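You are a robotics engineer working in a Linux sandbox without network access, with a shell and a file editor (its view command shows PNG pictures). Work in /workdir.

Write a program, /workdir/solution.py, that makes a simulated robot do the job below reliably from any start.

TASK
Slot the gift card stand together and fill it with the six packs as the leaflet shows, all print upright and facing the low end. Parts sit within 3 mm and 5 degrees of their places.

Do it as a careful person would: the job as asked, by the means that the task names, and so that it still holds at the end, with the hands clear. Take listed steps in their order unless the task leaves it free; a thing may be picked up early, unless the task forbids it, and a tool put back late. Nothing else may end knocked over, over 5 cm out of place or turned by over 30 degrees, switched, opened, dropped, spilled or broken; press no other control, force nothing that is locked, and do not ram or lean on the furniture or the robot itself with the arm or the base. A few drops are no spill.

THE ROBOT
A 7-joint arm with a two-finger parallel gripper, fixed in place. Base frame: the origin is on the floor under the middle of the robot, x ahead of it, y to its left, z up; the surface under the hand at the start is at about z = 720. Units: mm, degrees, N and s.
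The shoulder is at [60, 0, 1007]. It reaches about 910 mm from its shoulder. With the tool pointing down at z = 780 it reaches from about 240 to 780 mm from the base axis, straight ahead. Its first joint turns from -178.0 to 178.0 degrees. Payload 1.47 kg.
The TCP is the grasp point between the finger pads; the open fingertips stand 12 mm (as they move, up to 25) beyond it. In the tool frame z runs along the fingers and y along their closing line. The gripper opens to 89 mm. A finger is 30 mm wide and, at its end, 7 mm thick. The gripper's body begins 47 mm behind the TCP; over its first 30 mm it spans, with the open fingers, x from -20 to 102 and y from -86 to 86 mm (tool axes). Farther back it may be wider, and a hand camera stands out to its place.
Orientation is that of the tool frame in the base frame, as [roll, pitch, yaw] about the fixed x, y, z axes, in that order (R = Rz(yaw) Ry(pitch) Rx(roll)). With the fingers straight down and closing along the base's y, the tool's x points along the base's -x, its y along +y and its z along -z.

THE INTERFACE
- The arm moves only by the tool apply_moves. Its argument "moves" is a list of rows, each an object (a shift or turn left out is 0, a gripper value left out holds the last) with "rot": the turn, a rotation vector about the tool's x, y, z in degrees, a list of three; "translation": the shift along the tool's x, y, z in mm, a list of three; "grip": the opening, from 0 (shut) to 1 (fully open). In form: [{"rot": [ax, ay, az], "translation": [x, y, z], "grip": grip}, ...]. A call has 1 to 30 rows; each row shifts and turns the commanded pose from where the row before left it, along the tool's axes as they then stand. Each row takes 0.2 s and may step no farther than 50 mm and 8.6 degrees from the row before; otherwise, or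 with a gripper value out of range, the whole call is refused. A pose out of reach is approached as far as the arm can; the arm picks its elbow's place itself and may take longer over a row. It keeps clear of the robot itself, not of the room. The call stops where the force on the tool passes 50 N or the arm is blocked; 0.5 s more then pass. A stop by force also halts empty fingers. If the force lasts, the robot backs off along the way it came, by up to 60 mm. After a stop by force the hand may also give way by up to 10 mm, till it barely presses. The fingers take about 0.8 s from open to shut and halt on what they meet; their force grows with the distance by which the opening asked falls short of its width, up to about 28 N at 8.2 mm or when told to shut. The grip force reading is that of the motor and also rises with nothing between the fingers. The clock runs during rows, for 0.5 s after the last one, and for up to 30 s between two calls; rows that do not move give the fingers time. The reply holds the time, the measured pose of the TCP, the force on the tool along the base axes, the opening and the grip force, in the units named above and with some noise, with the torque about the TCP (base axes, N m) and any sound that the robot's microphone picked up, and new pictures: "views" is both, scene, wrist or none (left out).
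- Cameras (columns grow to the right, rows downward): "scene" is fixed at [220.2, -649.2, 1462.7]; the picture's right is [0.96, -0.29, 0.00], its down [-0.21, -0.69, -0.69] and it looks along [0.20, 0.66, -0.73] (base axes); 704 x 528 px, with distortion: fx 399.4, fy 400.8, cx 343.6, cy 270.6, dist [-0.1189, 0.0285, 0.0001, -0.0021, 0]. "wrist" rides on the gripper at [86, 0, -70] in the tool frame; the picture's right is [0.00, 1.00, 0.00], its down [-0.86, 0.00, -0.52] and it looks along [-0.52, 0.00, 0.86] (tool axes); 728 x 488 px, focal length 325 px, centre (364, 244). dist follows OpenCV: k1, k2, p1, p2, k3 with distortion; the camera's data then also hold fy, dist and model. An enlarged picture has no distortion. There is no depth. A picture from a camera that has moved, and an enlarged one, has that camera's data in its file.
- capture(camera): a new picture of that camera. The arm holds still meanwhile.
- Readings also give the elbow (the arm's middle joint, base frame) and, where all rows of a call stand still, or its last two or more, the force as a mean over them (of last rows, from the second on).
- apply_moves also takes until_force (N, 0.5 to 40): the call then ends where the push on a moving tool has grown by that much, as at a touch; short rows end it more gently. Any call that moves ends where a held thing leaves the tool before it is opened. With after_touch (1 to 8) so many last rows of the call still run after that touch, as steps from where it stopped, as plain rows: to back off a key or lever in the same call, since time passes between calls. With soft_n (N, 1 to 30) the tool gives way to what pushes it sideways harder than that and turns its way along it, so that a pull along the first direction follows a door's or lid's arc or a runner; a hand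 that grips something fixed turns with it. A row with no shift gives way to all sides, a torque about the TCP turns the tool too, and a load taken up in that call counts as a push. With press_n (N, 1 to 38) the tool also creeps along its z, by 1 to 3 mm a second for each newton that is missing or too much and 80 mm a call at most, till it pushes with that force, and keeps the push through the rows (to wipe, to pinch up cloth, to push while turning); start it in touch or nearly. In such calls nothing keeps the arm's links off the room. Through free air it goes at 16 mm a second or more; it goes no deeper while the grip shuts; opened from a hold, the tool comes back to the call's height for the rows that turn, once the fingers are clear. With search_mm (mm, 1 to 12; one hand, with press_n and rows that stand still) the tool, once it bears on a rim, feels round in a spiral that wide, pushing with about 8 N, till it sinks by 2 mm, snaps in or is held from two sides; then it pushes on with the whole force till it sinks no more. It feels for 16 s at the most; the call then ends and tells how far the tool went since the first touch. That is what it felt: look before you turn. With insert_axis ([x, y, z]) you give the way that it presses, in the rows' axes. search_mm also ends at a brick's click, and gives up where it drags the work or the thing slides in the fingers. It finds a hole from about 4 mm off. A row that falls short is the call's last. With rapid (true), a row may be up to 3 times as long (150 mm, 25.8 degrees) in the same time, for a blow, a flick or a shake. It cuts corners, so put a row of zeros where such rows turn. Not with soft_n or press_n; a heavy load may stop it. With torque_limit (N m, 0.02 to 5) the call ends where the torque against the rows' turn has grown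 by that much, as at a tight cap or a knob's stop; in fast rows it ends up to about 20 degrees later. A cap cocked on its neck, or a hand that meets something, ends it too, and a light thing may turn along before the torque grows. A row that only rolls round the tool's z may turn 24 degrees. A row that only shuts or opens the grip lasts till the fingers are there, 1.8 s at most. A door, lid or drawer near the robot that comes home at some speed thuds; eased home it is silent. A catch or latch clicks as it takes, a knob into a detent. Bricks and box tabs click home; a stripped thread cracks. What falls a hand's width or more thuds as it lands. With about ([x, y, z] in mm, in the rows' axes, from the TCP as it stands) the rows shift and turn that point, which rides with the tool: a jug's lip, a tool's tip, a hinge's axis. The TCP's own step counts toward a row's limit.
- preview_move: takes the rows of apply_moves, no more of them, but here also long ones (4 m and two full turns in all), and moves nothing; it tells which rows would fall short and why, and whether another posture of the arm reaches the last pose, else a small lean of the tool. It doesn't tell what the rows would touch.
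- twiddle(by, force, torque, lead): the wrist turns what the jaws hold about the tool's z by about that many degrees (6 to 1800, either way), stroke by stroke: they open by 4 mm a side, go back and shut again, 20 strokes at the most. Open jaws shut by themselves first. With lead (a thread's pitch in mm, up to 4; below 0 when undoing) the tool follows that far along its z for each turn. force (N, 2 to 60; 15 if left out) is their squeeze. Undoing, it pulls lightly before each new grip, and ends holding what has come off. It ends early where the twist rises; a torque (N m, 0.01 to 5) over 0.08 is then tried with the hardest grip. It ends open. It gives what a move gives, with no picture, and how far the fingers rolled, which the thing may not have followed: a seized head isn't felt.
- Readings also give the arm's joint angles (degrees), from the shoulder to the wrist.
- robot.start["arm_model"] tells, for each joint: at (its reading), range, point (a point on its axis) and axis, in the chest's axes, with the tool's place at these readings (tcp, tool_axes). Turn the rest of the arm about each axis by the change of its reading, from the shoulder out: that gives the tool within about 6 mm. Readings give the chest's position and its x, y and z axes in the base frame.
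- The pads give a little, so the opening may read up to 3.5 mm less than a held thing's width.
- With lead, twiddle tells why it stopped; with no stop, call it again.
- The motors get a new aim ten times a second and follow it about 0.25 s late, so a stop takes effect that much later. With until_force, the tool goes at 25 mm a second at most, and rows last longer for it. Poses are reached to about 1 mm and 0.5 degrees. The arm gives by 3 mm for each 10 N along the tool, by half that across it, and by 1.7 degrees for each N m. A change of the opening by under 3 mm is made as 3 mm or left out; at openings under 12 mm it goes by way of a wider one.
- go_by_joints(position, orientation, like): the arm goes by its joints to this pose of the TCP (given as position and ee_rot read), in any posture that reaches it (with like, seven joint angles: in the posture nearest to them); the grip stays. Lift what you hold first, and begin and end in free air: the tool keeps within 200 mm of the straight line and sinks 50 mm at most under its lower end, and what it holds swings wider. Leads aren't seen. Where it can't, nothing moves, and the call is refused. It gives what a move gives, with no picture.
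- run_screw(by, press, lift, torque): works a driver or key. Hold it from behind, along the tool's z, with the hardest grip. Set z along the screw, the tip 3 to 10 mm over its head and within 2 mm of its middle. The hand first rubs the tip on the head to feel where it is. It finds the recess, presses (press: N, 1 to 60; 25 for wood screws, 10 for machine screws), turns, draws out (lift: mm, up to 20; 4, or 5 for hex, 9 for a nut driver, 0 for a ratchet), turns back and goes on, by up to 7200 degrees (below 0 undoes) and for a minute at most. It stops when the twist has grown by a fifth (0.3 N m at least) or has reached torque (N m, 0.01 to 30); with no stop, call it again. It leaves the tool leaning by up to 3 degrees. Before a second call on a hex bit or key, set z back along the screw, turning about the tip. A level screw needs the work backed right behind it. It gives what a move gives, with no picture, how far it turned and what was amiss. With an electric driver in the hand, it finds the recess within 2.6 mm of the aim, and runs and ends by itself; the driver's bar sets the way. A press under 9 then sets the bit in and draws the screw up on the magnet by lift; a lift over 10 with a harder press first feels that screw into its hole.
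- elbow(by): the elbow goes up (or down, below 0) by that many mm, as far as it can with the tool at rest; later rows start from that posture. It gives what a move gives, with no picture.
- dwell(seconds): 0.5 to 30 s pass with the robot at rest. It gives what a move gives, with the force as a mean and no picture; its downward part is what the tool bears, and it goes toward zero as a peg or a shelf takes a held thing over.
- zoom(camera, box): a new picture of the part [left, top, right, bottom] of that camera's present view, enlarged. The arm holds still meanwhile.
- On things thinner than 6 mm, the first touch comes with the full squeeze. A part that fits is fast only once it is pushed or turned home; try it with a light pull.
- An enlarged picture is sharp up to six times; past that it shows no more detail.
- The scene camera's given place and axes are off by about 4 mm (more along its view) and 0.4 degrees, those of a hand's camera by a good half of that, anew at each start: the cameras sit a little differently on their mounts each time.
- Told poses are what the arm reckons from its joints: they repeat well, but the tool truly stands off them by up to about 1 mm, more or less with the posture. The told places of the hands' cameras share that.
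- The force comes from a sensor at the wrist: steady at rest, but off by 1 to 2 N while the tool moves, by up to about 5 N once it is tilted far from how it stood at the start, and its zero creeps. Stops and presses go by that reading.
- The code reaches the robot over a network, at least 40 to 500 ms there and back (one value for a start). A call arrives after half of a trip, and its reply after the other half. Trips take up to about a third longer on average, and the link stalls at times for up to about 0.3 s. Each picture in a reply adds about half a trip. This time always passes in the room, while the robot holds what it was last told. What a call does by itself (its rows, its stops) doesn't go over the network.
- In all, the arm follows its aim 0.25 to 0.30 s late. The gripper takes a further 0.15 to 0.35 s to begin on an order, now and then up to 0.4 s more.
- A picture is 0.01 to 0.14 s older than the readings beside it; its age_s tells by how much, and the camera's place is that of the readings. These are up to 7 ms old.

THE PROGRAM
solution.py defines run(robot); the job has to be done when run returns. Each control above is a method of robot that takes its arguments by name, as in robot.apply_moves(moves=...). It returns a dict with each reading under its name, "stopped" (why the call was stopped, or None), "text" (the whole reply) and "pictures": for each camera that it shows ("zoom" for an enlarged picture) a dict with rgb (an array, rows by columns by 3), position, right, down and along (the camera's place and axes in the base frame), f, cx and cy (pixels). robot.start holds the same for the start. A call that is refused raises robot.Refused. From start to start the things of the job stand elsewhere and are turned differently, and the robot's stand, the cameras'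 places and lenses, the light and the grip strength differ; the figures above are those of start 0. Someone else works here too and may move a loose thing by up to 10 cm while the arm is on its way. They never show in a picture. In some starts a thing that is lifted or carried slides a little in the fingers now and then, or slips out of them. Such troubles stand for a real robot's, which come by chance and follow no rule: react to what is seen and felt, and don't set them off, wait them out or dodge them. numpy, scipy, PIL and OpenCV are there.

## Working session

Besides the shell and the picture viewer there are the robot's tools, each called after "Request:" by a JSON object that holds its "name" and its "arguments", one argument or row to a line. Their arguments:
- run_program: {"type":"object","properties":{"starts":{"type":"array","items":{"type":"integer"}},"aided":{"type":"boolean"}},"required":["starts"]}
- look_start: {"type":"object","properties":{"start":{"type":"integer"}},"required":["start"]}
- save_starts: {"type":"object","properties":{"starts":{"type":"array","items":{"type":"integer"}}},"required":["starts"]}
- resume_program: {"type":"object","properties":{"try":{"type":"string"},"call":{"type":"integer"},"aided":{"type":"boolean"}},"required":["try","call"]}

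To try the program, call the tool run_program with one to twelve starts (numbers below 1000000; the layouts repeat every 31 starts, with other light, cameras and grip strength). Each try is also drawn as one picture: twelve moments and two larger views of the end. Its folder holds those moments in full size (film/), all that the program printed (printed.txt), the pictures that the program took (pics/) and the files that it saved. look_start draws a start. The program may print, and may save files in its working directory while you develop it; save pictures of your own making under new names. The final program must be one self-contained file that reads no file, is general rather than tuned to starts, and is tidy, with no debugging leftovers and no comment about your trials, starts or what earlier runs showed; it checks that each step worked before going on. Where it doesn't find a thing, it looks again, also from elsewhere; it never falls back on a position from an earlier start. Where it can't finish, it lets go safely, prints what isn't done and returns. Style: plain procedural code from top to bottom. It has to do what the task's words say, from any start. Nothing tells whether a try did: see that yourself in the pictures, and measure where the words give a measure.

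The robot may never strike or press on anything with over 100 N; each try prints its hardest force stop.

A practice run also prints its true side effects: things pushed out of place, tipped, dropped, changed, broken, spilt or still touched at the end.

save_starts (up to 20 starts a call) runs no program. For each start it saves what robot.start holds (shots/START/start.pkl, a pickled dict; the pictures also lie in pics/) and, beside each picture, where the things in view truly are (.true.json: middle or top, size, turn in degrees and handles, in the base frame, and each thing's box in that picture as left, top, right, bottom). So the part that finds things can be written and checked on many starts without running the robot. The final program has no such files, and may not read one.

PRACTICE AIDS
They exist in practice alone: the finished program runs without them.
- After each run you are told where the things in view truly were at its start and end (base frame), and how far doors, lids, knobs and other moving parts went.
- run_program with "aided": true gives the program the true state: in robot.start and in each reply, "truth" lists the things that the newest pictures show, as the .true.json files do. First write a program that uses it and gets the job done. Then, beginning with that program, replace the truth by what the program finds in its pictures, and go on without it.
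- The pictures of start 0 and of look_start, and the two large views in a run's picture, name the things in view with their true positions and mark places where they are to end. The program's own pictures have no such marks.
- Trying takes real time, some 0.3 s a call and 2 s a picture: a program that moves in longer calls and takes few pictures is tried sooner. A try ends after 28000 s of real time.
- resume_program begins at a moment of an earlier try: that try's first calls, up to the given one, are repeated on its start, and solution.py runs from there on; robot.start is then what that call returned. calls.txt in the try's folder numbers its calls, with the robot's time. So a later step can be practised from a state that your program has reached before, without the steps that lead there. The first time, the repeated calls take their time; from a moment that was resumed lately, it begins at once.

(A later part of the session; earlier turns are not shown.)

```bash
cd /workdir; wc -l src/*.py; cat src/a_geom.py src/b_parts.py src/c_arm.py
```

```text
   97 src/a_geom.py
   93 src/b_parts.py
  239 src/c_arm.py
  208 src/d_vision.py
  147 src/e_colour.py
  156 src/f_survey.py
  135 src/g_track.py
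  157 src/h_plan.py
  199 src/i_move.py
   60 src/j_run.py
   49 src/x_collect.py
   47 src/z_trace.py
 1587 total
"""Slots the gift card stand together and fills it with the six packs.

Every thing is a set of boxes with a pose. The wrist camera finds the poses by
fitting the boxes' edges to its pictures, and every move is checked against them.
Lengths are in mm and angles in degrees.
"""
from itertools import product
from types import SimpleNamespace

import cv2
import numpy as np
from numpy.linalg import inv, norm
from scipy.optimize import least_squares
from scipy.spatial.transform import Rotation

TABLE = 720
state = SimpleNamespace()
world = {}


# ---------------------------------------------------------------- poses

def frame(at=(0, 0, 0), turn=(0, 0, 0)):
    pose = np.eye(4)
    pose[:3, :3] = cv2.Rodrigues(np.radians(np.array(turn, float)))[0]
    pose[:3, 3] = at
    return pose


def frames(changes):
    poses = np.tile(np.eye(4), (len(changes), 1, 1))
    poses[:, :3, :3] = Rotation.from_rotvec(changes[:, 3:], degrees=True).as_matrix()
    poses[:, :3, 3] = changes[:, :3]
    return poses


def shift(x, y, z):
    return frame((x, y, z))


def rot_x(angle):
    return frame(turn=(angle, 0, 0))


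def rot_y(angle):
    return frame(turn=(0, angle, 0))


def rot_z(angle):
    return frame(turn=(0, 0, angle))


def backed(pose, distance):
    return pose @ shift(0, 0, -distance)


def raised(pose, height):
    return shift(0, 0, height) @ pose


def apply(pose, points):
    return np.asarray(points, float) @ pose[:3, :3].T + pose[:3, 3]


def turn_of(pose):
    return Rotation.from_matrix(pose[..., :3, :3]).as_rotvec(degrees=True)


def cos(angle):
    return np.cos(np.radians(angle))


def sin(angle):
    return np.sin(np.radians(angle))


def heading(vector):
    return np.degrees(np.arctan2(vector[1], vector[0]))


def wrap(angle):
    return (angle + 180) % 360 - 180


def between(start, end, step=10.0, turn=4.0):
    """Poses on the straight way from start to end, without start."""
    change = inv(start) @ end
    spin = turn_of(change)
    count = int(max(1, np.ceil(norm(change[:3, 3]) / step), np.ceil(norm(spin) / turn)))
    return [start @ frame(change[:3, 3] * k / count, spin * k / count) for k in range(1, count + 1)]


def box(x, y, z):
    """A box from its three ranges; a single number stands for plus and minus that much."""
    return np.array([sorted(r) if np.ndim(r) else (-r, r) for r in (x, y, z)], float).T


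# ---------------------------------------------------------------- the things

RACK = {"left side": 130, "right side": 176, "front": 222, "front divider": 268, "back divider": 314, "header": 360}
PANELS = ("left side", "right side", "header", "back divider", "front divider", "front")
PACKS = ("purple", "teal", "orange", "green", "red", "blue")
PLACES = {"left side": shift(-74, 0, -8) @ rot_z(90), "right side": shift(74, 0, -8) @ rot_z(90),
          "header": shift(0, 39, 56), "back divider": shift(0, 13, 28), "front divider": shift(0, -13, 0),
          "front": shift(0, -39, 0), "purple": shift(-40, 26, 98.5), "teal": shift(40, 26, 98.5),
          "orange": shift(-40, 0, 70.5), "green": shift(40, 0, 70.5), "red": shift(-40, -26, 42.5),
          "blue": shift(40, -26, 42.5)}
TINTS = {"red": (0.9, -0.14), "orange": (0.45, -0.78), "green": (-0.45, -0.48), "teal": (-0.63, -0.04),
         "blue": (-0.3, 0.37), "purple": (0.26, 0.39), "side": (-0.25, -0.08), "header": (0.32, 0.1),
         "front": (0.17, -0.75), "divider": (0.06, -0.17), "cork": (0.27, -0.42), "grey": (0, 0)}


def thing(kind, boxes, edges, pose=None):
    return SimpleNamespace(kind=kind, boxes=np.array(boxes), edges=np.array(edges, float), pose=pose,
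                           pivot=np.zeros(3), in_hand=None, taken_from=None, tried=[], placed=False, label_seen=False)


def box_edges(corners, bottom=True):
    """The edges of a box as pairs of points."""
    edges = []
    for axis, first, second in product(range(3), range(2), range(2)):
        ends = corners.copy()
        ends[:, (axis + 1) % 3] = corners[first, (axis + 1) % 3]
        ends[:, (axis + 2) % 3] = corners[second, (axis + 2) % 3]
        if bottom or ends[1, 2] > corners[0, 2]:
            edges.append(ends)
    return edges


def block(kind, corners, pose=None):
    return thing(kind, [corners], box_edges(corners), pose)


def panel(kind, columns):
    """A 4 mm panel made of columns (left, right, bottom, top); x runs along it and z up from its foot."""
    points = [(x, top) for left, right, _, top in columns for x in (left, right)]
    points += [(x, bottom) for left, right, bottom, _ in columns[::-1] for x in (right, left)]
    points = np.array([a for a, b in zip(points, points[1:] + points[:1]) if a != b])
    before, after = points - np.roll(points, 1, 0), np.roll(points, -1, 0) - points
    chamfer = (norm(before, axis=1) == 2) & (norm(after, axis=1) == 2)
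    outline = points[((before * after).sum(1) == 0) & ~chamfer]
    edges = []
    for (x, z), (next_x, next_z) in zip(outline, np.roll(outline, -1, 0)):
        edges += [[(x, y, z), (next_x, y, next_z)] for y in (-2, 2)] + [[(x, -2, z), (x, 2, z)]]
    return thing(kind, [box(column[:2], 2, column[2:]) for column in columns], edges)


def side_panel():
    cuts, depths = (-13, -4.5, -2.5, 2.5, 4.5, 13), (0, 2, 16, 2, 0)
    return panel("side", [(x + cuts[k], x + cuts[k + 1], 0, top - depths[k])
                          for x, top in ((-39, 36), (-13, 64), (13, 92), (39, 120)) for k in range(5)])


def cross_panel(kind, height, slot):
    cuts, depths = (-90, -78.5, -76.5, -71.5, -69.5, 69.5, 71.5, 76.5, 78.5, 90), (0, 2, slot, 2)
    return panel(kind, [(cuts[k], cuts[k + 1], depths[k % 4], height) for k in range(9)])


def stand_base():
    boxes = [box(95, 64, (-16, 0)), box(68, (-10.3, 15.7), (0, 28)), box(68, (15.7, 47), (0, 56))]
    boxes += [box(9, (y - 9, y + 9), (z, z + 12)) for y, z in ((-26, 0), (0, 28), (26, 56))]
    edges = [edge for corners in boxes for edge in box_edges(corners, bottom=False)]
    for x in (-74, 74):
        edges += box_edges(box((x - 3.4, x + 3.4), 53.5, (0, 0.01)), bottom=False)
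    return thing("base", boxes, [edge for edge in edges if norm(edge[1] - edge[0]) > 1])


def kit_board():
    """The board with the holders of panels and packs; its origin is the middle of its top."""
    holders = [box((u + side * 2.5, u + side * 7.5), (-75, -5), (0, 12)) for u in RACK.values() for side in (-1, 1)]
    holders += [box((u - 15, u + 15), (v - 2.5, v + 2.5), (0, 8))
                for u in (-335, -246) for v in (-54, -28, 15, 41, 84, 110)]
    boxes = [box(370, 150, (-9, 0))] + holders
    return thing("board", boxes, [edge for corners in boxes for edge in box_edges(corners, bottom=False)
                                  if norm(edge[1] - edge[0]) > 20])


def leaflet():
    """The sheet that leans on its easel; the origin is the middle of its lower edge on the table."""
    lines = [[(-200, 0, z), (200, 0, z)] for z in (7, 94, 181, 268)]
    lines += [[(x, 0, 94), (x, 0, 268)] for x in (-200, -100, 0, 100, 200)]
    boxes = [box(210, (0.58 * z, 0.58 * z + 60), (z - 26, z)) for z in range(26, 261, 26)]
    return thing("leaflet", boxes, apply(rot_x(-30), box_edges(box(210, (0, 4), (0, 299))) + lines))


def corners_of(item):
    """The corners of the box round the thing, in its own frame."""
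    return np.array(list(product(*zip(item.boxes[:, 0].min(0), item.boxes[:, 1].max(0)))))


# ---------------------------------------------------------------- arm and hand

CAMERA = np.array([[0, -0.855, -0.518, 86], [1, 0, 0, 0], [0, -0.518, 0.855, -70], [0, 0, 0, 1]])
JOINT_LOW = np.array([-165, -100, -170, 36, -165, 15])
JOINT_HIGH = np.array([165, 105, 170, 160, 165, 165])


def tip_length(opening):
    """How far the fingertips stand beyond the TCP."""
    return np.sqrt(55 ** 2 - (opening / 2 - 9) ** 2) - 30


def hand_boxes(opening):
    tip, gap = tip_length(opening), opening / 2
    elbow = np.interp(opening, (0, 25, 58, 89), (53, 64, 78, 87))
    boxes = []
    for side in (-1, 1):
        boxes += [box(16, (side * gap, side * (gap + 7)), (tip - 41, tip)),
                  box(8, (side * (gap + 7), side * (gap + 15)), (tip - 41, tip - 8)),
                  box(14, (side * (gap + 5), side * (gap + 24)), (tip - 62, tip - 36)),
                  box(8, (side * (gap + 20), side * elbow), (-95, tip - 52))]
    return np.array(boxes + [
        box(24, 52, (-75, -47)), box(37, 52, (-150, -75)), box((-58, -32), 28, (-122, -82)),
        box((73, 112), 15, (-102, -64)), box((36, 80), 8, (-132, -85)), box(40, (-56, 40), (-292, -150))])


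def forward(joints):
    """Tool poses, joint points and joint axes for rows of joint angles."""
    model = state.arm
    joints = np.atleast_2d(joints)
    pose = np.tile(state.chest, (len(joints), 1, 1))
    points, axes = [], []
    for k in range(7):
        axis, point = np.array(model["axis"][k]), np.array(model["point"][k])
        axis = axis / norm(axis)
        points.append(pose[:, :3, :3] @ point + pose[:, :3, 3])
        axes.append(pose[:, :3, :3] @ axis)
        angle = np.radians(joints[:, k] - model["at"][k])[:, None, None]
        cross = np.cross(np.eye(3), axis)
        step = np.tile(np.eye(4), (len(joints), 1, 1))
        step[:, :3, :3] += np.sin(angle) * cross + (1 - np.cos(angle)) * (cross @ cross)
        step[:, :3, 3] = point - step[:, :3, :3] @ point
        pose = pose @ step
    tool = shift(*model["tcp"])
    tool[:3, :3] = np.array(model["tool_axes"]).T
    return pose @ tool, np.stack(points, 1), np.stack(axes, 1)


def inverse(poses):
    """Elbow-up joint angles that come nearest to each pose, and whether they reach it."""
    poses = np.reshape(poses, (-1, 4, 4))
    wrist = poses[:, :3, 3] - 247 * poses[:, :3, 2] - state.shoulder
    joints = np.tile([0.0, 0, 0, 90, 0, 90, 0], (len(poses), 1))
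    joints[:, 0] = heading(wrist.T)
    start = forward(joints)[0]
    local = np.einsum("nji,njk->nik", start[:, :3, :3], poses[:, :3, :3])
    joints[:, 6] = heading((local[:, 0, 0] + local[:, 1, 1], local[:, 1, 0] - local[:, 0, 1]))
    for _ in range(30):
        now, points, axes = forward(joints)
        spin = Rotation.from_matrix(poses[:, :3, :3] @ now[:, :3, :3].transpose(0, 2, 1)).as_rotvec()
        error = np.hstack([poses[:, :3, 3] - now[:, :3, 3], 400 * spin])
        if abs(error).max() < 0.05:
            break
        slope = np.concatenate([np.cross(axes, now[:, None, :3, 3] - points), 400 * axes], 2)
        slope[:, 2] = 0
        for _ in range(2):
            pull = np.linalg.solve(slope.transpose(0, 2, 1) @ slope + 100 * np.eye(6), error[..., None])
            change = np.degrees(slope @ pull)[..., 0]
            at_limit = np.where(change[:, :6] < 0, joints[:, :6] <= JOINT_LOW, joints[:, :6] >= JOINT_HIGH)
            slope[:, :6][at_limit] = 0
        joints += change / np.maximum(1, abs(change).max(1, keepdims=True) / 20)
        joints[:, :6] = np.clip(joints[:, :6], JOINT_LOW, JOINT_HIGH)
    joints[:, 6] = wrap(joints[:, 6])
    return joints, (abs(error).max(1) < 0.5) & (abs(joints[:, 6]) < roll_limit(joints))


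def roll_limit(joints):
    """How far the hand can roll: a bent arm adds to the last joint's range by swinging its elbow."""
    return np.interp(joints[..., 3], (45, 95), (168, 187))


def solids(pose, boxes):
    """Boxes placed in the room: centres, axes and half sizes."""
    return (apply(pose, boxes.mean(1)), np.broadcast_to(pose[:3, :3], (len(boxes), 3, 3)),
            (boxes[:, 1] - boxes[:, 0]) / 2)


def joined(groups):
    return tuple(np.concatenate(part) for part in zip(*groups))


def obstacles(without=()):
    return joined([solids(thing.pose, thing.boxes) for name, thing in world.items()
                   if name not in without and thing is not state.held and thing.pose is not None])


def gap_between(first, second):
    """A lower bound on the distance between two sets of solids, below zero where they overlap."""
    (centre_a, axes_a, half_a), (centre_b, axes_b, half_b) = first, second
    apart = centre_b[None] - centre_a[:, None]
    near = norm(np.maximum(abs(np.einsum("abi,bij->abj", apart, axes_b)) - half_b, 0), axis=2)
    a, b = np.nonzero(near - norm(half_a, axis=1)[:, None] < 40)
    if not len(a):
        return 40.0
    dir_a, dir_b = axes_a[a].transpose(0, 2, 1), axes_b[b].transpose(0, 2, 1)
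    crossed = np.cross(dir_a[:, :, None], dir_b[:, None]).reshape(-1, 9, 3)
    length = norm(crossed, axis=2, keepdims=True)
    lines = np.concatenate([dir_a, dir_b, np.where(length > 0.01, crossed / (length + 1e-9), dir_a[:, :1])], 1)
    reach = abs(lines @ axes_a[a]) @ half_a[a][..., None] + abs(lines @ axes_b[b]) @ half_b[b][..., None]
    return min(40.0, (abs(lines @ apart[a, b][..., None]) - reach).max(1).min())


def arm_solids(joints):
    """The wrist and the forearm at each row of joint angles."""
    _, points, axes = forward(joints)
    groups = []
    for point, axis in zip(points, axes):
        pose = shift(*point[5])
        pose[:3, :3] = np.c_[np.cross(axis[5], axis[4]), axis[5], axis[4]]
        groups.append(solids(pose, box(60, 85, (-330, 55))[None]))
    return groups


def clearance(poses, opening, others):
    """The least room for hand and arm at these tool poses: none out of reach, and little at the end of the roll."""
    joints, reached = inverse(poses)
    if not reached.all() or abs(wrap(np.diff(joints, axis=0))).max(initial=0) > 60:
        return -np.inf
    return min(room_along(poses, joints, opening, others), 0.9 if abs(joints[:, 6]).max() > 170 else np.inf)


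def room_along(poses, joints, opening, others, load=None):
    hand = hand_boxes(opening)
    groups = [solids(pose, hand) for pose in poses] + arm_solids(joints)
    if load:
        groups += [solids(pose @ load.in_hand, load.boxes) for pose in poses]
    return gap_between(joined(groups), others)


# ---------------------------------------------------------------- moving

def note(reading, aim=None):
    """Takes in a reading. The measured pose scatters round the commanded one, so the aim follows it only in part."""
    state.reading = reading
    state.tool = shift(*reading["position"])
    state.tool[:3, :3] = Rotation.from_euler("xyz", reading["ee_rot"], degrees=True).as_matrix()
    miss = np.eye(4) if aim is None or reading["stopped"] else inv(state.tool) @ aim
    kept = 0.65 if norm(miss[:3, 3]) < 2.5 and norm(turn_of(miss)) < 1 else 0
    state.aim = state.tool @ frame(kept * miss[:3, 3], kept * turn_of(miss))
    if state.held:
        state.held.pose = state.tool @ state.held.in_hand


def slipped():
    return state.held is not None and state.reading["grip_width"] < state.opening - 3.6


def follow(poses, **options):
    """Takes the tool through the poses, one row each. False where it was stopped or fell short."""
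    poses = [state.aim] + list(poses) + list(poses[-1:])
    changes = [inv(a) @ b for a, b in zip(poses, poses[1:])]
    rows = [{"translation": change[:3, 3].tolist(), "rot": turn_of(change).tolist()} for change in changes]
    for first in range(0, len(rows), 30):
        note(state.robot.apply_moves(moves=rows[first:first + 30], **options), poses[:first + 31][-1])
        if state.reading["stopped"]:
            return False
    return norm(state.tool[:3, 3] - poses[-1][:3, 3]) < 6


def slide(goal, step=10.0, **options):
    return follow(between(state.aim, goal, step), **options)


def set_opening(opening):
    note(state.robot.apply_moves(moves=[{"grip": opening / 89}, {}]), state.aim)
    state.opening = opening


def swing_to(goal):
    """Goes by the joints into the plain elbow-up posture at a goal high above the table."""
    slide(raised(state.tool, max(0, 1120 - state.tool[2, 3])), 30)
    angles = Rotation.from_matrix(goal[:3, :3]).as_euler("xyz", degrees=True)
    try:
        note(state.robot.go_by_joints(position=goal[:3, 3].tolist(), orientation=angles.tolist(),
                                      like=inverse(goal)[0][0].tolist()))
    except state.robot.Refused:
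        print("The arm could not change its posture.")


def route(goal):
    """Tool poses that lead up, over all things and down to the goal, or None."""
    others, ends = obstacles(), (state.tool, goal)
    heights = np.arange(0, 640, 30) + min(pose[2, 3] for pose in ends)
    (up, _), (down, reached) = (inverse([raised(pose, max(0, height - pose[2, 3])) for height in heights]) for pose in ends)
    if not reached[0]:
        return None
    roll = state.reading["joint angles"][6]
    up[:, 6] = roll + wrap(up[:, 6] - roll)
    nearer = up[0, 6] + wrap(down[0, 6] - up[0, 6])
    roll = nearer if abs(nearer) < roll_limit(down[0]) - 3 else down[0, 6]
    down[:, 6] = roll + wrap(down[:, 6] - roll)
    room = min(room_along([pose], leg[:1], state.opening, others, state.held) for pose, leg in zip(ends, (up, down)))
    for needed, level in product((min(20, room - 1.5), min(6, room - 3, room / 2)), range(len(heights))):
        corners = [*up[:level + 1], *down[level::-1]]
        joints = np.vstack([np.linspace(a, b, int(np.ceil(abs(b - a).max() / 2)) + 1)[1:]
                            for a, b in zip(corners, corners[1:])] + [down[:1]])
        poses = forward(joints)[0]
        if room_along(poses, joints, state.opening, others, state.held) >= needed:
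            return list(poses)
    return None


def travel(goal):
    """Moves clear of all things to the goal. False where there is no way or the arm was stopped."""
    if slipped():
        return False
    if abs(state.reading["joint angles"][2]) > 110:
        trace("  UNWIND", state.reading["joint angles"])
        swing_to(raised(state.tool, max(0, 1150 - state.tool[2, 3])))
    poses = route(goal)
    if poses is None:
        trace("  NO ROUTE")
        return False
    rows = [state.aim]
    for pose in poses[:-1] + [goal]:
        change = inv(rows[-1]) @ pose
        if pose is goal or norm(change[:3, 3]) > 18 or norm(turn_of(change)) > 5:
            rows += between(rows[-1], pose, 45, 8.4)
    for attempt in range(2):
        if follow(rows[1:] if attempt == 0 else between(state.aim, goal)):
            break
        if state.reading["stopped"] or norm(state.tool[:3, 3] - goal[:3, 3]) > 25:
            return False
    sag = forward(inverse(goal)[0])[1][0, 3, 2] - state.reading["elbow"][2]
    if sag > 25:
        note(state.robot.elbow(by=float(sag)))
    return True
```

```bash
cd /workdir; cat src/d_vision.py src/e_colour.py
```

```text
# ---------------------------------------------------------------- pictures

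def make_view(data, tool, opening):
    told = np.eye(4)
    told[:3] = np.c_[data["right"], data["down"], data["along"], data["position"]]
    image = cv2.GaussianBlur(data["rgb"].astype(np.float32), (0, 0), 0.8) + 8
    return SimpleNamespace(told=told, f=data["f"], centre=np.array([data["cx"], data["cy"]]), image=image,
                           light=np.log(image), size=np.array(image.shape[1::-1]), maps={},
                           hand=solids(tool, hand_boxes(opening)[:10]))


def enlarged(middle, half):
    reply = state.robot.zoom(camera="wrist", box=np.r_[middle - half, middle + half].round().astype(int).tolist())
    return make_view(reply["pictures"]["zoom"], state.tool, max(0, state.reading["grip_width"]))


def picture(points=None):
    """A wrist picture, enlarged round the points if there are any."""
    whole = state.whole_view
    middle = half = whole.size / 2
    if points is not None:
        seen = apply(inv(state.tool @ CAMERA @ state.mount), points)
        pixels = np.clip(whole.centre + whole.f * seen[:, :2] / np.maximum(seen[:, 2:], 10), 0, whole.size)
        half = half * np.clip(((np.ptp(pixels, axis=0) + 50) / whole.size).max(), 0.3, 1)
        middle = np.clip((pixels.min(0) + pixels.max(0)) / 2, half, whole.size - half)
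    return enlarged(middle, half)


def eye(view):
    return view.told @ state.mount


def project(view, points):
    """Pixels of points that are given in the camera's own frame."""
    return view.centre + view.f * points[..., :2] / np.maximum(points[..., 2:], 1)


def in_picture(view, pixels, border=0):
    return ((pixels > border) & (pixels < view.size - border)).all(-1)


def read(image, pixels):
    """The image's values at the pixels, zero outside it."""
    flat = np.clip(pixels.reshape(-1, 2) - 0.5, -5, 5000).astype(np.float32)
    values = np.concatenate([cv2.remap(image, flat[None, k:k + 30000], None, cv2.INTER_LINEAR)[0]
                             for k in range(0, len(flat), 30000)])
    return values.reshape(pixels.shape[:-1] + image.shape[2:])


def blocked(start, points, group, grow=0.0):
    """Which of the points the solids hide from start."""
    centres, axes, half = group
    origin = np.einsum("bi,bij->bj", start - centres, axes)
    rays = np.einsum("pi,bij->pbj", points - start, axes) + 1e-9
    low, high = (-half - grow - origin) / rays, (half + grow - origin) / rays
    enter, leave = np.minimum(low, high).max(2), np.maximum(low, high).min(2)
    return ((enter < leave) & (leave > 0) & (enter < 1)).any(1)


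def hidden(view, item, points):
    """Which of these room points other things or the hand hide."""
    others = [solids(other.pose, other.boxes) for other in world.values()
              if other is not item and other.pose is not None and other.kind not in ("board", "room")]
    behind_hand = blocked(eye(view)[:3, 3], points, view.hand, 0 if item is state.held else 0.8)
    return behind_hand | blocked(eye(view)[:3, 3], points, joined(others), 0.8) if others else behind_hand


# ---------------------------------------------------------------- fitting edges

def edge_samples(view, item):
    """Visible points on the thing's edges in its own frame, and the edges' normals in the picture."""
    to_camera = inv(eye(view)) @ item.pose
    starts, spans = item.edges[:, 0], item.edges[:, 1] - item.edges[:, 0]
    lengths = norm(spans, axis=1)
    distances = norm(apply(to_camera, starts + spans / 2), axis=1)
    counts = np.clip(lengths * view.f / distances / 6, 2, 50).astype(int)
    index = np.repeat(np.arange(len(counts)), counts)
    share = np.concatenate([(np.arange(count) + 0.5) / count for count in counts])
    points = starts[index] + spans[index] * (0.5 + (share - 0.5) * (1 - 2 / lengths[index]))[:, None]
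    seen = apply(to_camera, points)
    pixels = project(view, seen)
    along = project(view, apply(to_camera, points + 0.1 * spans[index] / lengths[index, None])) - pixels
    keep = in_picture(view, pixels, 4) & (seen[:, 2] > 15) & (norm(along, axis=1) * seen[:, 2] > 0.015 * view.f)
    points, along = points[keep], along[keep]
    placed = apply(item.pose, points)
    keep = ~hidden(view, item, placed) & ~blocked(eye(view)[:3, 3], placed, solids(item.pose, item.boxes), -0.02)
    return points[keep], along[keep, ::-1] * (1, -1) / norm(along[keep], axis=1, keepdims=True)


def edge_strength(view, pixels, normals, blur):
    """How clearly the picture has edges with these normals at these pixels, from 0 to 1."""
    if blur not in view.maps:
        dx, dy = (cv2.Sobel(view.light, -1, *order, scale=1 / 8) for order in ((1, 0), (0, 1)))
        doubled = np.dstack([(dx * dx - dy * dy).sum(2), 2 * (dx * dy).sum(2)])
        view.maps[blur] = cv2.GaussianBlur(doubled / (norm(doubled, axis=2, keepdims=True) + 0.002), (0, 0), blur)
    wanted = np.c_[normals[:, 0] ** 2 - normals[:, 1] ** 2, 2 * normals[:, 0] * normals[:, 1]]
    return np.maximum(0, (read(view.maps[blur], pixels) * wanted).sum(-1))


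def edge_offsets(view, pixels, normals, radius):
    """How far along each normal the likeliest edge lies, and how steep it is."""
    steps = np.arange(-radius - 1, radius + 1.01, 0.5)
    line = pixels[:, None] + normals[:, None] * steps[:, None]
    profile = sum(read(view.image, line + side * normals[:, None, ::-1] * (1, -1)) for side in (-2, 0, 2))
    slope = norm((profile[:, 2:] - profile[:, :-2]) / (profile.mean(1, keepdims=True) + 1), axis=2)
    before, middle, after = slope[:, :-2], slope[:, 1:-1], slope[:, 2:]
    steps = steps[2:-2]
    merit = ((middle >= before) & (middle >= after)) * np.sqrt(middle) * np.exp(-0.5 * (steps / radius) ** 2)
    best = np.arange(len(pixels)), merit.argmax(1)
    fine = 0.25 * (before - after)[best] / ((before - 2 * middle + after)[best] - 1e-6)
    return steps[best[1]] + np.clip(fine, -0.5, 0.5), middle[best] * (merit[best] > 0)


def pixel_slopes(view, item, points, normals):
    """Pixels, depths, and the change along the normals per mm and degree of the thing and of the camera."""
    to_camera = inv(eye(view)) @ item.pose
    seen = apply(to_camera, points)
    pull = np.c_[normals, -(normals * seen[:, :2]).sum(1) / seen[:, 2]] * view.f / seen[:, 2:]
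    own = pull @ to_camera[:3, :3]
    return (project(view, seen), seen[:, 2], np.c_[own, np.radians(np.cross(points - item.pivot, own))],
            -np.c_[pull, np.radians(np.cross(seen, pull))])


def nudged(item, changes):
    """The thing's pose after each row of shifts and turns about its pivot."""
    return item.pose @ shift(*item.pivot) @ frames(changes) @ shift(*-item.pivot)


def refine(items, views, spread, radii=(3, 2, 2), mount_spread=1e-4):
    """Moves the things, and the camera on its mount, so that their edges meet those in the pictures."""
    stiffness = 1 / np.concatenate([np.broadcast_to(s, 6) for s in [spread] * len(items) + [mount_spread]]).clip(1e-4) ** 2
    moved = np.zeros(len(stiffness))
    for radius in radii:
        rows, offsets, noises = [np.zeros((0, len(moved)))], [[]], [[]]
        for (k, item), view in product(enumerate(items), views):
            points, normals = edge_samples(view, item)
            if len(points):
                pixels, depths, own, camera = pixel_slopes(view, item, points, normals)
                offset, slope = edge_offsets(view, pixels, normals, radius)
                row = np.zeros((len(points), len(moved)))
                row[:, 6 * k:6 * k + 6], row[:, -6:] = own, camera
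                found = slope > 0.025
                rows.append(row[found])
                offsets.append(offset[found])
                noises.append(np.hypot(np.maximum(0.5, radius / 5), 0.2 * view.f / depths[found]))
        rows, offsets, noises = np.vstack(rows), np.concatenate(offsets), np.concatenate(noises)
        step = np.zeros(len(moved))
        for _ in range(6):
            weighted = rows.T / (noises ** 2 + (offsets - rows @ step) ** 2) / 2
            step = np.linalg.solve(weighted @ rows + np.diag(stiffness), weighted @ offsets - stiffness * moved)
        moved += step
        for k, item in enumerate(items):
            item.pose = nudged(item, step[None, 6 * k:6 * k + 6])[0]
        state.mount = state.mount @ frame(*step[-6:].reshape(2, 3))


def weighted_samples(item, views, ranges):
    """Edge samples of each view, weighted by how much they tell about the shifts and turns in the ranges."""
    samples = [(view, *edge_samples(view, item)) for view in views]
    samples = [sample for sample in samples if len(sample[1])]
    slopes = [pixel_slopes(view, item, points, normals)[2] * ranges for view, points, normals in samples]
    spread = inv(sum(slope.T @ slope for slope in slopes) + 100 * np.eye(6))
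    weights = [((slope @ spread) * slope).sum(1) ** 0.5 for slope in slopes]
    total = sum(weight.sum() for weight in weights) + 0.2
    return [(*sample, weight / total) for sample, weight in zip(samples, weights)]


def support(item, views, ranges=(3, 3, 3, 2, 2, 2)):
    """How well the pictures show the thing's edges where it is taken to be, from 0 to 1."""
    return sum(edge_strength(view, pixel_slopes(view, item, points, normals)[0], normals, 0.7) @ weights
               for view, points, normals, weights in weighted_samples(item, views, ranges))


def locate(item, views, ranges, slack=(0.5, 0.5, 0.5, 0.3, 0.3, 0.3), budget=6000):
    """Searches the ranges (shifts and turns in the thing's own frame) for its edges. Returns the support.

    The pose that the thing was taken to have wins unless another is clearly better.
    """
    ranges = np.array(ranges, float)
    samples = weighted_samples(item, views, ranges)
    if not samples:
        return 0.0
    rates = np.sqrt(sum(weights @ pixel_slopes(view, item, *rest)[2] ** 2 for view, *rest, weights in samples))
    for blur in (1, 1.5, 2, 3, 4, 6, 9, 13):
        counts = 2 * np.round(ranges * rates / (1.5 * blur)).astype(int) + 1
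        if counts.prod() <= budget:
            break
    changes = np.array(list(product(*(np.linspace(-r, r, n) * (n > 1) for r, n in zip(ranges, counts)))))
    poses = nudged(item, changes)
    scores = np.zeros(len(poses))
    for (view, points, normals, weights), first in product(samples, range(0, len(poses), 2000)):
        every = 1 + len(points) // 300
        to_camera = inv(eye(view)) @ poses[first:first + 2000]
        seen = points[::every] @ to_camera[:, :3, :3].transpose(0, 2, 1) + to_camera[:, None, :3, 3]
        strengths = edge_strength(view, project(view, seen), normals[::every], blur)
        scores[first:first + 2000] += strengths @ weights[::every] * every
    refine([item], views, np.maximum(ranges / 6, slack))
    results = [(support(item, views, ranges) + 0.06, item.pose)]
    while len(results) < 4 and scores.max() > 0:
        best = scores.argmax()
        scores[norm((changes - changes[best]) * rates, axis=1) < 2.5 * blur] = 0
        item.pose = poses[best]
        refine([item], views, np.maximum(ranges / 2, slack), [r for r in (13, 9, 6, 4, 3) if r <= 2 * blur + 1] + [2, 2])
        results.append((support(item, views, ranges), item.pose))
    item.pose = max(results, key=lambda result: result[0])[1]
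    return support(item, views, ranges)


# ---------------------------------------------------------------- finding by colour

def tints(view):
    """Each pixel's nearest entry in TINTS, or -1 where it is too dark to tell."""
    if "tints" not in view.maps:
        light = view.light - state.grey
        tint = light[..., ::2] - light[..., 1:2]
        nearest = np.argmin([norm(tint - np.float32(centre), axis=2) for centre in TINTS.values()], 0)
        view.maps["tints"] = np.where(view.light.max(2) > np.log(42), nearest, -1)
    return view.maps["tints"]


def tinted(view, *names):
    return np.isin(tints(view), [list(TINTS).index(name) for name in names]).astype(np.float32)


def balance_white(views):
    """Takes the commonest pale colour, which is the table's, for grey."""
    light = np.vstack([view.light[::4, ::4].reshape(-1, 3) for view in views])
    light = light[light.min(1) > np.log(70)]
    tint = light[:, ::2] - light[:, 1:2]
    centre = np.zeros(2)
    for radius in (0.25, 0.15, 0.08, 0.05):
        centre = np.median(tint[norm(tint - centre, axis=1) < radius], 0)
    state.grey = np.float32([centre[0], 0, centre[1]])


def find_board(views):
    """The pose of the cork oblong that grey table lies round, up to a half turn, and how clearly it shows."""
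    cell = 8
    xs = np.arange(-1200, 1200, cell)
    plane = np.dstack([*np.meshgrid(xs, xs), np.full((len(xs), len(xs)), TABLE + 9)])
    cork, grey = (np.max([read(tinted(view, name), project(view, apply(inv(eye(view)), plane))) for view in views], 0)
                  for name in ("cork", "grey"))
    offsets = np.dstack([*np.meshgrid(*[np.arange(-58, 59) * cell] * 2), np.zeros((117, 117))])
    best = (-1, None)
    for yaw in range(0, 180, 2):
        outside = (abs(apply(rot_z(-yaw), offsets)[..., :2]) - (370, 150)).max(2)
        inner, ring = outside < 0, (outside > 0) & (outside < 50)
        score = (cv2.filter2D(cork, -1, np.float32(inner / inner.sum()), borderType=cv2.BORDER_CONSTANT)
                 * cv2.filter2D(grey, -1, np.float32(ring / ring.sum()), borderType=cv2.BORDER_CONSTANT))
        if score.max() > best[0]:
            best = (score.max(), shift(*plane.reshape(-1, 3)[score.argmax()]) @ rot_z(yaw))
    return best


def evidence(view, name, blur):
    """A picture that is positive on the thing's colour, negative on the background and zero on what may hide it."""
    item = world[name]
    tint = name if item.kind == "pack" else item.kind
    size = int(view.f / 45) | 1
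    own = cv2.morphologyEx(tinted(view, tint), cv2.MORPH_OPEN, np.ones((2, 2)))
    own = cv2.morphologyEx(own, cv2.MORPH_CLOSE, cv2.getStructuringElement(cv2.MORPH_ELLIPSE, (size, size)))
    image = np.where(own > 0, 1, -0.6 * tinted(view, "cork", "grey", "divider") - 0.1).astype(np.float32)
    groups = [solids(other.pose, other.boxes) for other in world.values()
              if other is not item and other.pose is not None and other.kind == tint]
    for centre, axes, half in zip(*joined(groups + [view.hand])):
        seen = apply(inv(eye(view)), centre + np.array(list(product((-1, 1), repeat=3))) * half @ axes.T)
        if seen[:, 2].min() > 5:
            cv2.fillConvexPoly(image, cv2.convexHull(project(view, seen).astype(np.int32)), 0)
    return cv2.GaussianBlur(image, (0, 0), blur * view.f / 325)


def face_samples(item):
    """Points on the thing's faces, with normals as long as the area that each stands for."""
    points, normals = [], []
    for corners, axis, end in product(item.boxes, range(3), range(2)):
        sizes = corners[1] - corners[0]
        counts = np.ceil(sizes / (9 if item.kind == "pack" else 20)).astype(int)
        lines = [corners[0, k] + (np.arange(counts[k]) + 0.5) / counts[k] * sizes[k] for k in range(3)]
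        lines[axis] = [corners[end, axis]]
        face = list(product(*lines))
        if sizes.prod() / sizes[axis] > 100 and (item.kind == "pack" or axis == 1):
            points += face
            normals += [np.eye(3)[axis] * (2 * end - 1) * sizes.prod() / sizes[axis] / len(face)] * len(face)
    return np.array(points), np.array(normals)


def coverage(item, poses, views, images):
    """For each pose, the evidence that the thing's outline takes in, in square mm a picture."""
    points, normals = face_samples(item)
    total = np.zeros(len(poses))
    for view, image in zip(views, images):
        to_camera = inv(eye(view)) @ poses
        turned = to_camera[:, :3, :3].transpose(0, 2, 1)
        seen = points @ turned + to_camera[:, None, :3, 3]
        area = np.maximum(0, -((normals @ turned) * seen).sum(2) / norm(seen, axis=2))
        total += (read(image, project(view, seen)) * area).sum(1)
    return total / len(views)


def find_by_colour(name, views):
    """Searches the whole work area for the thing. Sets its pose and returns the support of its edges."""
    item, board = world[name], world["board"].pose
    grid = apply(board, list(product(range(-560, 500, 12), range(-270, 320, 12), range(0, 150, 20))))
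    coarse, fine = ([evidence(view, name, blur) for view in views] for blur in (5, 1.2))
    votes = sum(read(image, project(view, apply(inv(eye(view)), grid))) for view, image in zip(views, coarse))
    middle = (item.boxes[:, 0].min(0) + item.boxes[:, 1].max(0)) / 2
    rests = [np.eye(4), rot_x(90), rot_y(90)] if item.kind == "pack" else [np.eye(4), rot_x(90), rot_x(-90)]
    random = np.random.default_rng(0)
    results = []
    for _ in range(3):
        spot = grid[votes.argmax()]
        votes[norm(grid - spot, axis=1) < 70] = -np.inf
        for rest in rests:
            changes = np.c_[spot + random.normal(0, 12, (400, 3)), np.zeros((400, 2)), random.uniform(-180, 180, 400)]
            poses = frames(changes) @ rest
            for scale in (8, 6, 4, 3, 2, 1.5, 1):
                scores = coverage(item, poses @ shift(*-middle), views, coarse if scale > 6 else fine)
                poses = poses[np.argsort(-scores)[:10]]
                poses = np.vstack([poses, np.repeat(poses, 15, 0) @ frames(random.normal(0, scale * 0.6, (150, 6)))])
            results.append((scores.max(), poses[0] @ shift(*-middle)))
    results.sort(key=lambda result: -result[0])
    fits = []
    for score, item.pose in results[:3]:
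        if score > 0.7 * results[0][0] > 0:
            refine([item], views, (5, 5, 5, 6, 6, 6), (6, 4, 3, 2, 2))
            fits.append((support(item, views), item.pose))
    best, item.pose = max(fits, key=lambda fit: fit[0], default=(0.0, None))
    return best


def read_print(name, views):
    """Turns the pack's frame so that its label is on the upper half of its front, as far as the pictures tell."""
    item = world[name]
    turns = (np.eye(4), rot_y(180), rot_z(180), rot_x(180))
    patch = list(product(range(-15, 16, 2), [-9], range(12, 23, 2)))
    pale = np.full(4, np.nan)
    for k, turn in enumerate(turns):
        pose, readings = item.pose @ turn, []
        points = apply(pose, patch)
        for view in views:
            ray = eye(view)[:3, 3] - points.mean(0)
            pixels = project(view, apply(inv(eye(view)), points))
            clear = in_picture(view, pixels, 2) & ~hidden(view, item, points)
            facing = -pose[:3, 1] @ ray / norm(ray)
            if facing > 0.25 and clear.mean() > 0.8:
                readings.append((facing * view.f / norm(ray), 1 - read(tinted(view, name), pixels[clear]).mean()))
        if readings:
            pale[k] = max(readings)[1]
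    misfit = [np.nansum(abs(pale[[k, k ^ 1, k ^ 2, k ^ 3]] - (1, 0.35, 0, 0))) for k in range(4)]
    best = np.argmin(misfit + np.array([0, 0.1, 0.05, 0.15]) - 0.1 * np.array([(item.pose @ t)[2, 2] for t in turns]))
    if not item.label_seen or pale[best] > 0.75:
        item.pose, item.label_seen = item.pose @ turns[best], pale[best] > 0.75
    trace("print", name, pale.round(2), best, item.label_seen)
```

```bash
cd /workdir; cat src/f_survey.py src/g_track.py
```

```text
# ---------------------------------------------------------------- looking round

def view_pose(target, azimuth, pitch, distance):
    """The tool pose whose camera sees the target clear of the fingers, looking that way and that far from plumb."""
    pose = rot_z(azimuth) @ rot_y(203 - pitch)
    ray = apply(rot_z(azimuth) @ rot_y(-pitch), (0, 0, -distance))
    pose[:3, 3] = target - ray - pose[:3, :3] @ CAMERA[:3, 3]
    return pose


def look_at(target, side, pitch, distance):
    """Points the camera at the target, as nearly as it can from that many degrees beside the robot's line to it."""
    azimuth = heading(target - state.shoulder) + side
    changes = sorted(product(range(-60, 61, 15), (0, -10, 10, 20), (0, 60, 140)),
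                     key=lambda change: abs(change[0]) + 1.5 * abs(change[1]) + change[2] / 3)
    poses = [view_pose(target, azimuth + turn, pitch + lean, distance + back) for turn, lean, back in changes]
    joints, reached = inverse(poses)
    others = obstacles()
    for pose, angles in zip(np.array(poses)[reached], joints[reached]):
        if abs(angles[6]) < 168 and room_along([pose], [angles], state.opening, others, state.held) > 25:
            if travel(pose):
                return True
    return False


def views_of(point, sides, pitch=28, distance=400, points=None):
    return [picture(points) for side in sides if look_at(point, side, pitch, distance)]


def find_kit():
    """Looks down from high up until the board shows, and puts board, base and panels into the world."""
    world["table"] = block("room", box(2000, 2000, (0, TABLE + 280)), np.eye(4))
    views, clarity = [], 0
    for azimuth in (-10, 40, -55, 85, 15):
        goal = view_pose(apply(shift(*state.shoulder[:2], 0) @ rot_z(azimuth), (560, 0, TABLE)), azimuth - 25, 20, 640)
        if not (views and travel(goal)):
            swing_to(goal)
        views.append(picture())
        if len(views) > 1:
            balance_white(views)
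            clarity, pose = find_board(views)
            trace("board", clarity)
            if clarity > 0.35:
                break
    if clarity < 0.2:
        return False
    centre = pose[:3, 3]
    view = min(views, key=lambda v: norm(project(v, apply(inv(eye(v)), centre)) - v.size * (0.5, 0.35)))
    base = world["base"] = stand_base()
    fits = []
    for turn in (0, 180):
        base.pose = pose @ rot_z(turn) @ shift(0, 0, 16)
        fits.append((locate(base, [view], (30, 30, 0, 0, 0, 5)), base.pose, pose @ rot_z(turn)))
    trace("base", [round(fit[0], 2) for fit in fits])
    _, base.pose, pose = max(fits, key=lambda fit: fit[0])
    world["board"] = kit_board()
    world["board"].pose = pose
    world["table"].boxes = box(2000, 2000, (TABLE - 100, TABLE))[None]
    world["unseen"] = block("room", box(700, 400, (0, 165)), pose)
    world["behind"] = block("room", box(700, (200, 700), (0, 270)), pose)
    return True


def calibrate():
    """Finds how the camera sits on its mount from pictures of the base from several sides."""
    base = world["base"]
    views, seen = [], []
    for side, pitch in ((-70, 22), (-20, 45), (110, 20), (60, 38), (20, 12)):
        if look_at(apply(base.pose, (0, 0, 20)), side, pitch, 290):
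            view = picture(apply(base.pose, corners_of(base) * 1.25))
            if locate(base, [view], (24, 24, 8, 0, 0, 3)) > 0.55 or find_base([view]):
                views.append(view)
                seen.append(inv(eye(view)) @ base.pose)
    if len(views) < 3:
        return False
    points = corners_of(base)

    def misfit(values):
        mount, pose = frames(values.reshape(2, 6))
        errors = [apply(view.told @ mount @ local, points) - apply(base.pose @ pose, points)
                  for view, local in zip(views, seen)]
        return np.r_[np.ravel(errors), values[:6] / (4, 4, 6, 0.3, 0.3, 0.3)]

    state.mount, pose = frames(least_squares(misfit, np.zeros(12), loss="cauchy", f_scale=2).x.reshape(2, 6))
    base.pose = levelled(base.pose @ pose)
    refine([base], views, (3, 3, 3, 0.05, 0.05, 1), (4, 3, 2, 2), (3, 3, 3, 0.4, 0.4, 0.4))
    trace("mount", state.mount[:3, 3].round(1), turn_of(state.mount).round(2), len(views), support(base, views))
    return support(base, views) > 0.55


def levelled(pose):
    return shift(*pose[:3, 3]) @ rot_z(heading(pose[:2, 0]))


def find_base(views):
    """Searches widely for a base that is no longer where it was."""
    base = world["base"]
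    before = base.pose
    if locate(base, views[:2], (110, 110, 0, 0, 0, 35), (1, 1, 2, 0.3, 0.3, 1), 60000) > 0.55:
        return True
    base.pose = before
    return False


def overview():
    """Pictures of the whole board and the table round it."""
    spots = ((200, -40, 35), (-120, 60, 40), (-330, 40, 40), (-330, 40, -40), (-120, 60, -40), (200, -40, -35))
    return [view for u, v, side in spots for view in views_of(apply(world["board"].pose, (u, v, 20)), [side], 28, 420)]


def survey():
    """Finds the board exactly, and the panels, the leaflet and the packs."""
    board, base = world["board"], world["base"]
    board.pose[2, 3] = base.pose[2, 3] - 16
    views = overview()
    for name in RACK:
        world[name] = (side_panel() if "side" in name else cross_panel("header", 152, 40) if name == "header"
                       else cross_panel("front", 36, 12) if name == "front" else cross_panel("divider", 64, 40))
        world[name].pose = rack_pose(name)
    locate(board, views, (20, 20, 0, 0, 0, 2.5), (1, 1, 0, 0, 0, 0.3))
    for name in RACK:
        world[name].pose = rack_pose(name)
    for name in RACK:
        locate(world[name], views, (4, 1, 0, 0, 0, 0), (1, 0.5, 0, 0.3, 0, 0.3))
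    del world["unseen"]
    sheet = world["leaflet"] = leaflet()
    sheet.pose = board.pose @ shift(-200, 260, -4)
    if locate(sheet, views[1:5], (160, 80, 0, 0, 0, 20), (1, 1, 1, 0.5, 0.1, 0.5), 40000) > 0.45:
        world["behind"].boxes[0, 0, 1] = 330
    else:
        del world["leaflet"]
    trace("leaflet", support(sheet, views), (inv(board.pose) @ sheet.pose)[:3, 3].round(), turn_of(inv(board.pose) @ sheet.pose).round(1))
    for name in PACKS:
        world[name] = block("pack", box(29, 9, 42.5))
    find_packs(PACKS, views)


def find_packs(names, views):
    """Finds those of the packs anew that the pictures do not show where they were."""
    for name in names:
        item = world[name]
        if item.pose is not None and locate(item, views, (3, 3, 2, 2, 2, 3)) < 0.55:
            item.pose = None
    for name in names:
        item = world[name]
        if item.pose is None:
            item.placed = item.label_seen = False
            clarity = find_by_colour(name, views)
            if clarity < 0.4:
                item.pose = None
            trace("  found", name, clarity, item.pose is not None and off(name, world["board"].pose))
    for name in names:
        if world[name].pose is not None and not world[name].label_seen:
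            read_print(name, views)


# ---------------------------------------------------------------- keeping track

def place_of(name):
    """Where the part belongs; a plain panel may stand there either way round."""
    item, place = world[name], world["base"].pose @ PLACES[name]
    plain = item.kind in ("divider", "front") and item.pose is not None
    return place @ rot_z(180) if plain and item.pose[:3, 0] @ place[:3, 0] < 0 else place


def rack_pose(name):
    return world["board"].pose @ shift(RACK[name], -40, 0) @ rot_z(90 if "side" in name else -90)


def in_place(name):
    if world[name].pose is None or world[name] is state.held:
        return False
    error = inv(place_of(name)) @ world[name].pose
    middle = corners_of(world[name]).mean(0)
    return norm(apply(error, middle) - middle) < 3 and norm(turn_of(error)) < 4


def check_base(views):
    """Measures the base again and carries the parts that stand in it along. False where it is not seen."""
    base = world["base"]
    before = base.pose
    clarity = locate(base, views, (3, 3, 0, 0, 0, 1), (1, 1, 0.3, 0.02, 0.02, 0.3))
    trace("  base", clarity, moved(before, base.pose))
    if clarity < 0.5:
        base.pose = before
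        if not find_base(views):
            return False
        trace("  BASE MOVED", moved(before, base.pose))
    for item in world.values():
        if item.placed:
            item.pose = base.pose @ inv(before) @ item.pose
    return True


def refind_base():
    """Looks for the base from farther off."""
    centre = apply(world["base"].pose, (0, 0, 30))
    return any(check_base(views_of(centre, sides, 30, 400)) for sides in ((0, 45), (-45, 90)))


def refind(name):
    """Looks all over for a part that is not where it was taken to be, and for the packs that it may have knocked."""
    item = world[name]
    item.placed = False
    views, last = [], item.pose
    if last is not None:
        spot = np.r_[last[:2, 3], TABLE + 40]
        item.pose = None
        world["unseen"] = block("room", box(170, 170, (0, 130)), shift(*spot))
        views = views_of(spot, (-50, 0, 50), 28, 380)
        del world["unseen"]
    views += overview()
    check_base(views)
    if item.kind != "pack":
        find_panel(name, last, views)
    find_packs([pack for pack in PACKS if not world[pack].placed], views)
    return item.pose is not None


def find_panel(name, last, views):
    """Looks for a panel in its holder, in the stand and where it last was, and else by its colour."""
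    item = world[name]
    fits = []
    for pose in (rack_pose(name), place_of(name), last):
        if pose is not None:
            item.pose = pose
            fits.append((locate(item, views, (20, 4, 20, 10, 6, 3), budget=30000), item.pose))
    if max(fit[0] for fit in fits) < 0.6:
        item.pose = None
        fits.append((find_by_colour(name, views), item.pose))
    clarity, item.pose = max(fits, key=lambda fit: fit[0])
    trace("  found", name, [round(float(fit[0]), 2) for fit in fits], off(name, world["board"].pose))
    if clarity < 0.4:
        item.pose = None


def measure(name, views):
    """Measures a part that was put into the stand. Returns how clearly it shows."""
    item = world[name]
    item.pose = place_of(name)
    ranges = {"side": (2, 1, 0, 12, 0, 0), "pack": (2, 2, 3, 6, 0, 0)}.get(item.kind, (1, 0, 6, 0, 3, 0))
    clarity = locate(item, views, ranges)
    trace("  placed", name, clarity, off(name, place_of(name)))
    return clarity


def check_stand(names):
    """Looks at the stand from the front and measures the named parts; what is unclear, from a second side too."""
    base, views, clarities = world["base"], [], {}
    names = [name for name in names if world[name].placed]
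    facing = wrap(heading(base.pose[:2, 1]) - heading(base.pose[:3, 3] - state.shoulder))
    for side in sorted((facing - 35, facing + 35), key=lambda side: -side * state.reading["joint angles"][6]):
        outline = apply(base.pose, list(product((-100, 100), (-70, 70), (-16, 180))))
        views += views_of(outline.mean(0), [side], 45, 290, outline)
        if views and (check_base(views) or refind_base()):
            clarities = {name: measure(name, views) for name in names}
            if all(clarities[name] > 0.5 and in_place(name) for name in names):
                return
    for name in names:
        if clarities.get(name, 0) < 0.4:
            refind(name)
            world[name].placed = in_place(name)


def check_hold(views):
    """Measures how the held thing sits in the fingers. False where it is gone."""
    item = state.held
    if slipped():
        return False
    across = abs(item.in_hand[1, :3]) > 0.7
    sideways, sliding = np.r_[across, ~across], np.r_[~across, across]
    locate(item, views, sideways * (2, 2, 2, 1, 1, 1), np.zeros(6))
    before = item.pose
    clarity = locate(item, views, sliding * (6, 6, 6, 7, 7, 7), sideways * 0.35)
    if clarity < 0.5:
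        item.pose = before
        clarity = locate(item, views, sliding * (16, 16, 16, 25, 25, 25), sideways * 0.35, 30000)
    trace("  hold", clarity, moved(before @ shift(*item.pivot), item.pose @ shift(*item.pivot)))
    if clarity < 0.35:
        item.pose = before
    item.in_hand = inv(state.tool) @ item.pose
    return True


def hand_views():
    """The whole picture and, since a held panel shows only its edge, the middle strip enlarged."""
    size = state.whole_view.size
    strips = [] if state.held.kind == "pack" else [enlarged(size * (0.5, row), size / 4) for row in (0.25, 0.75)]
    return [picture()] + strips
```

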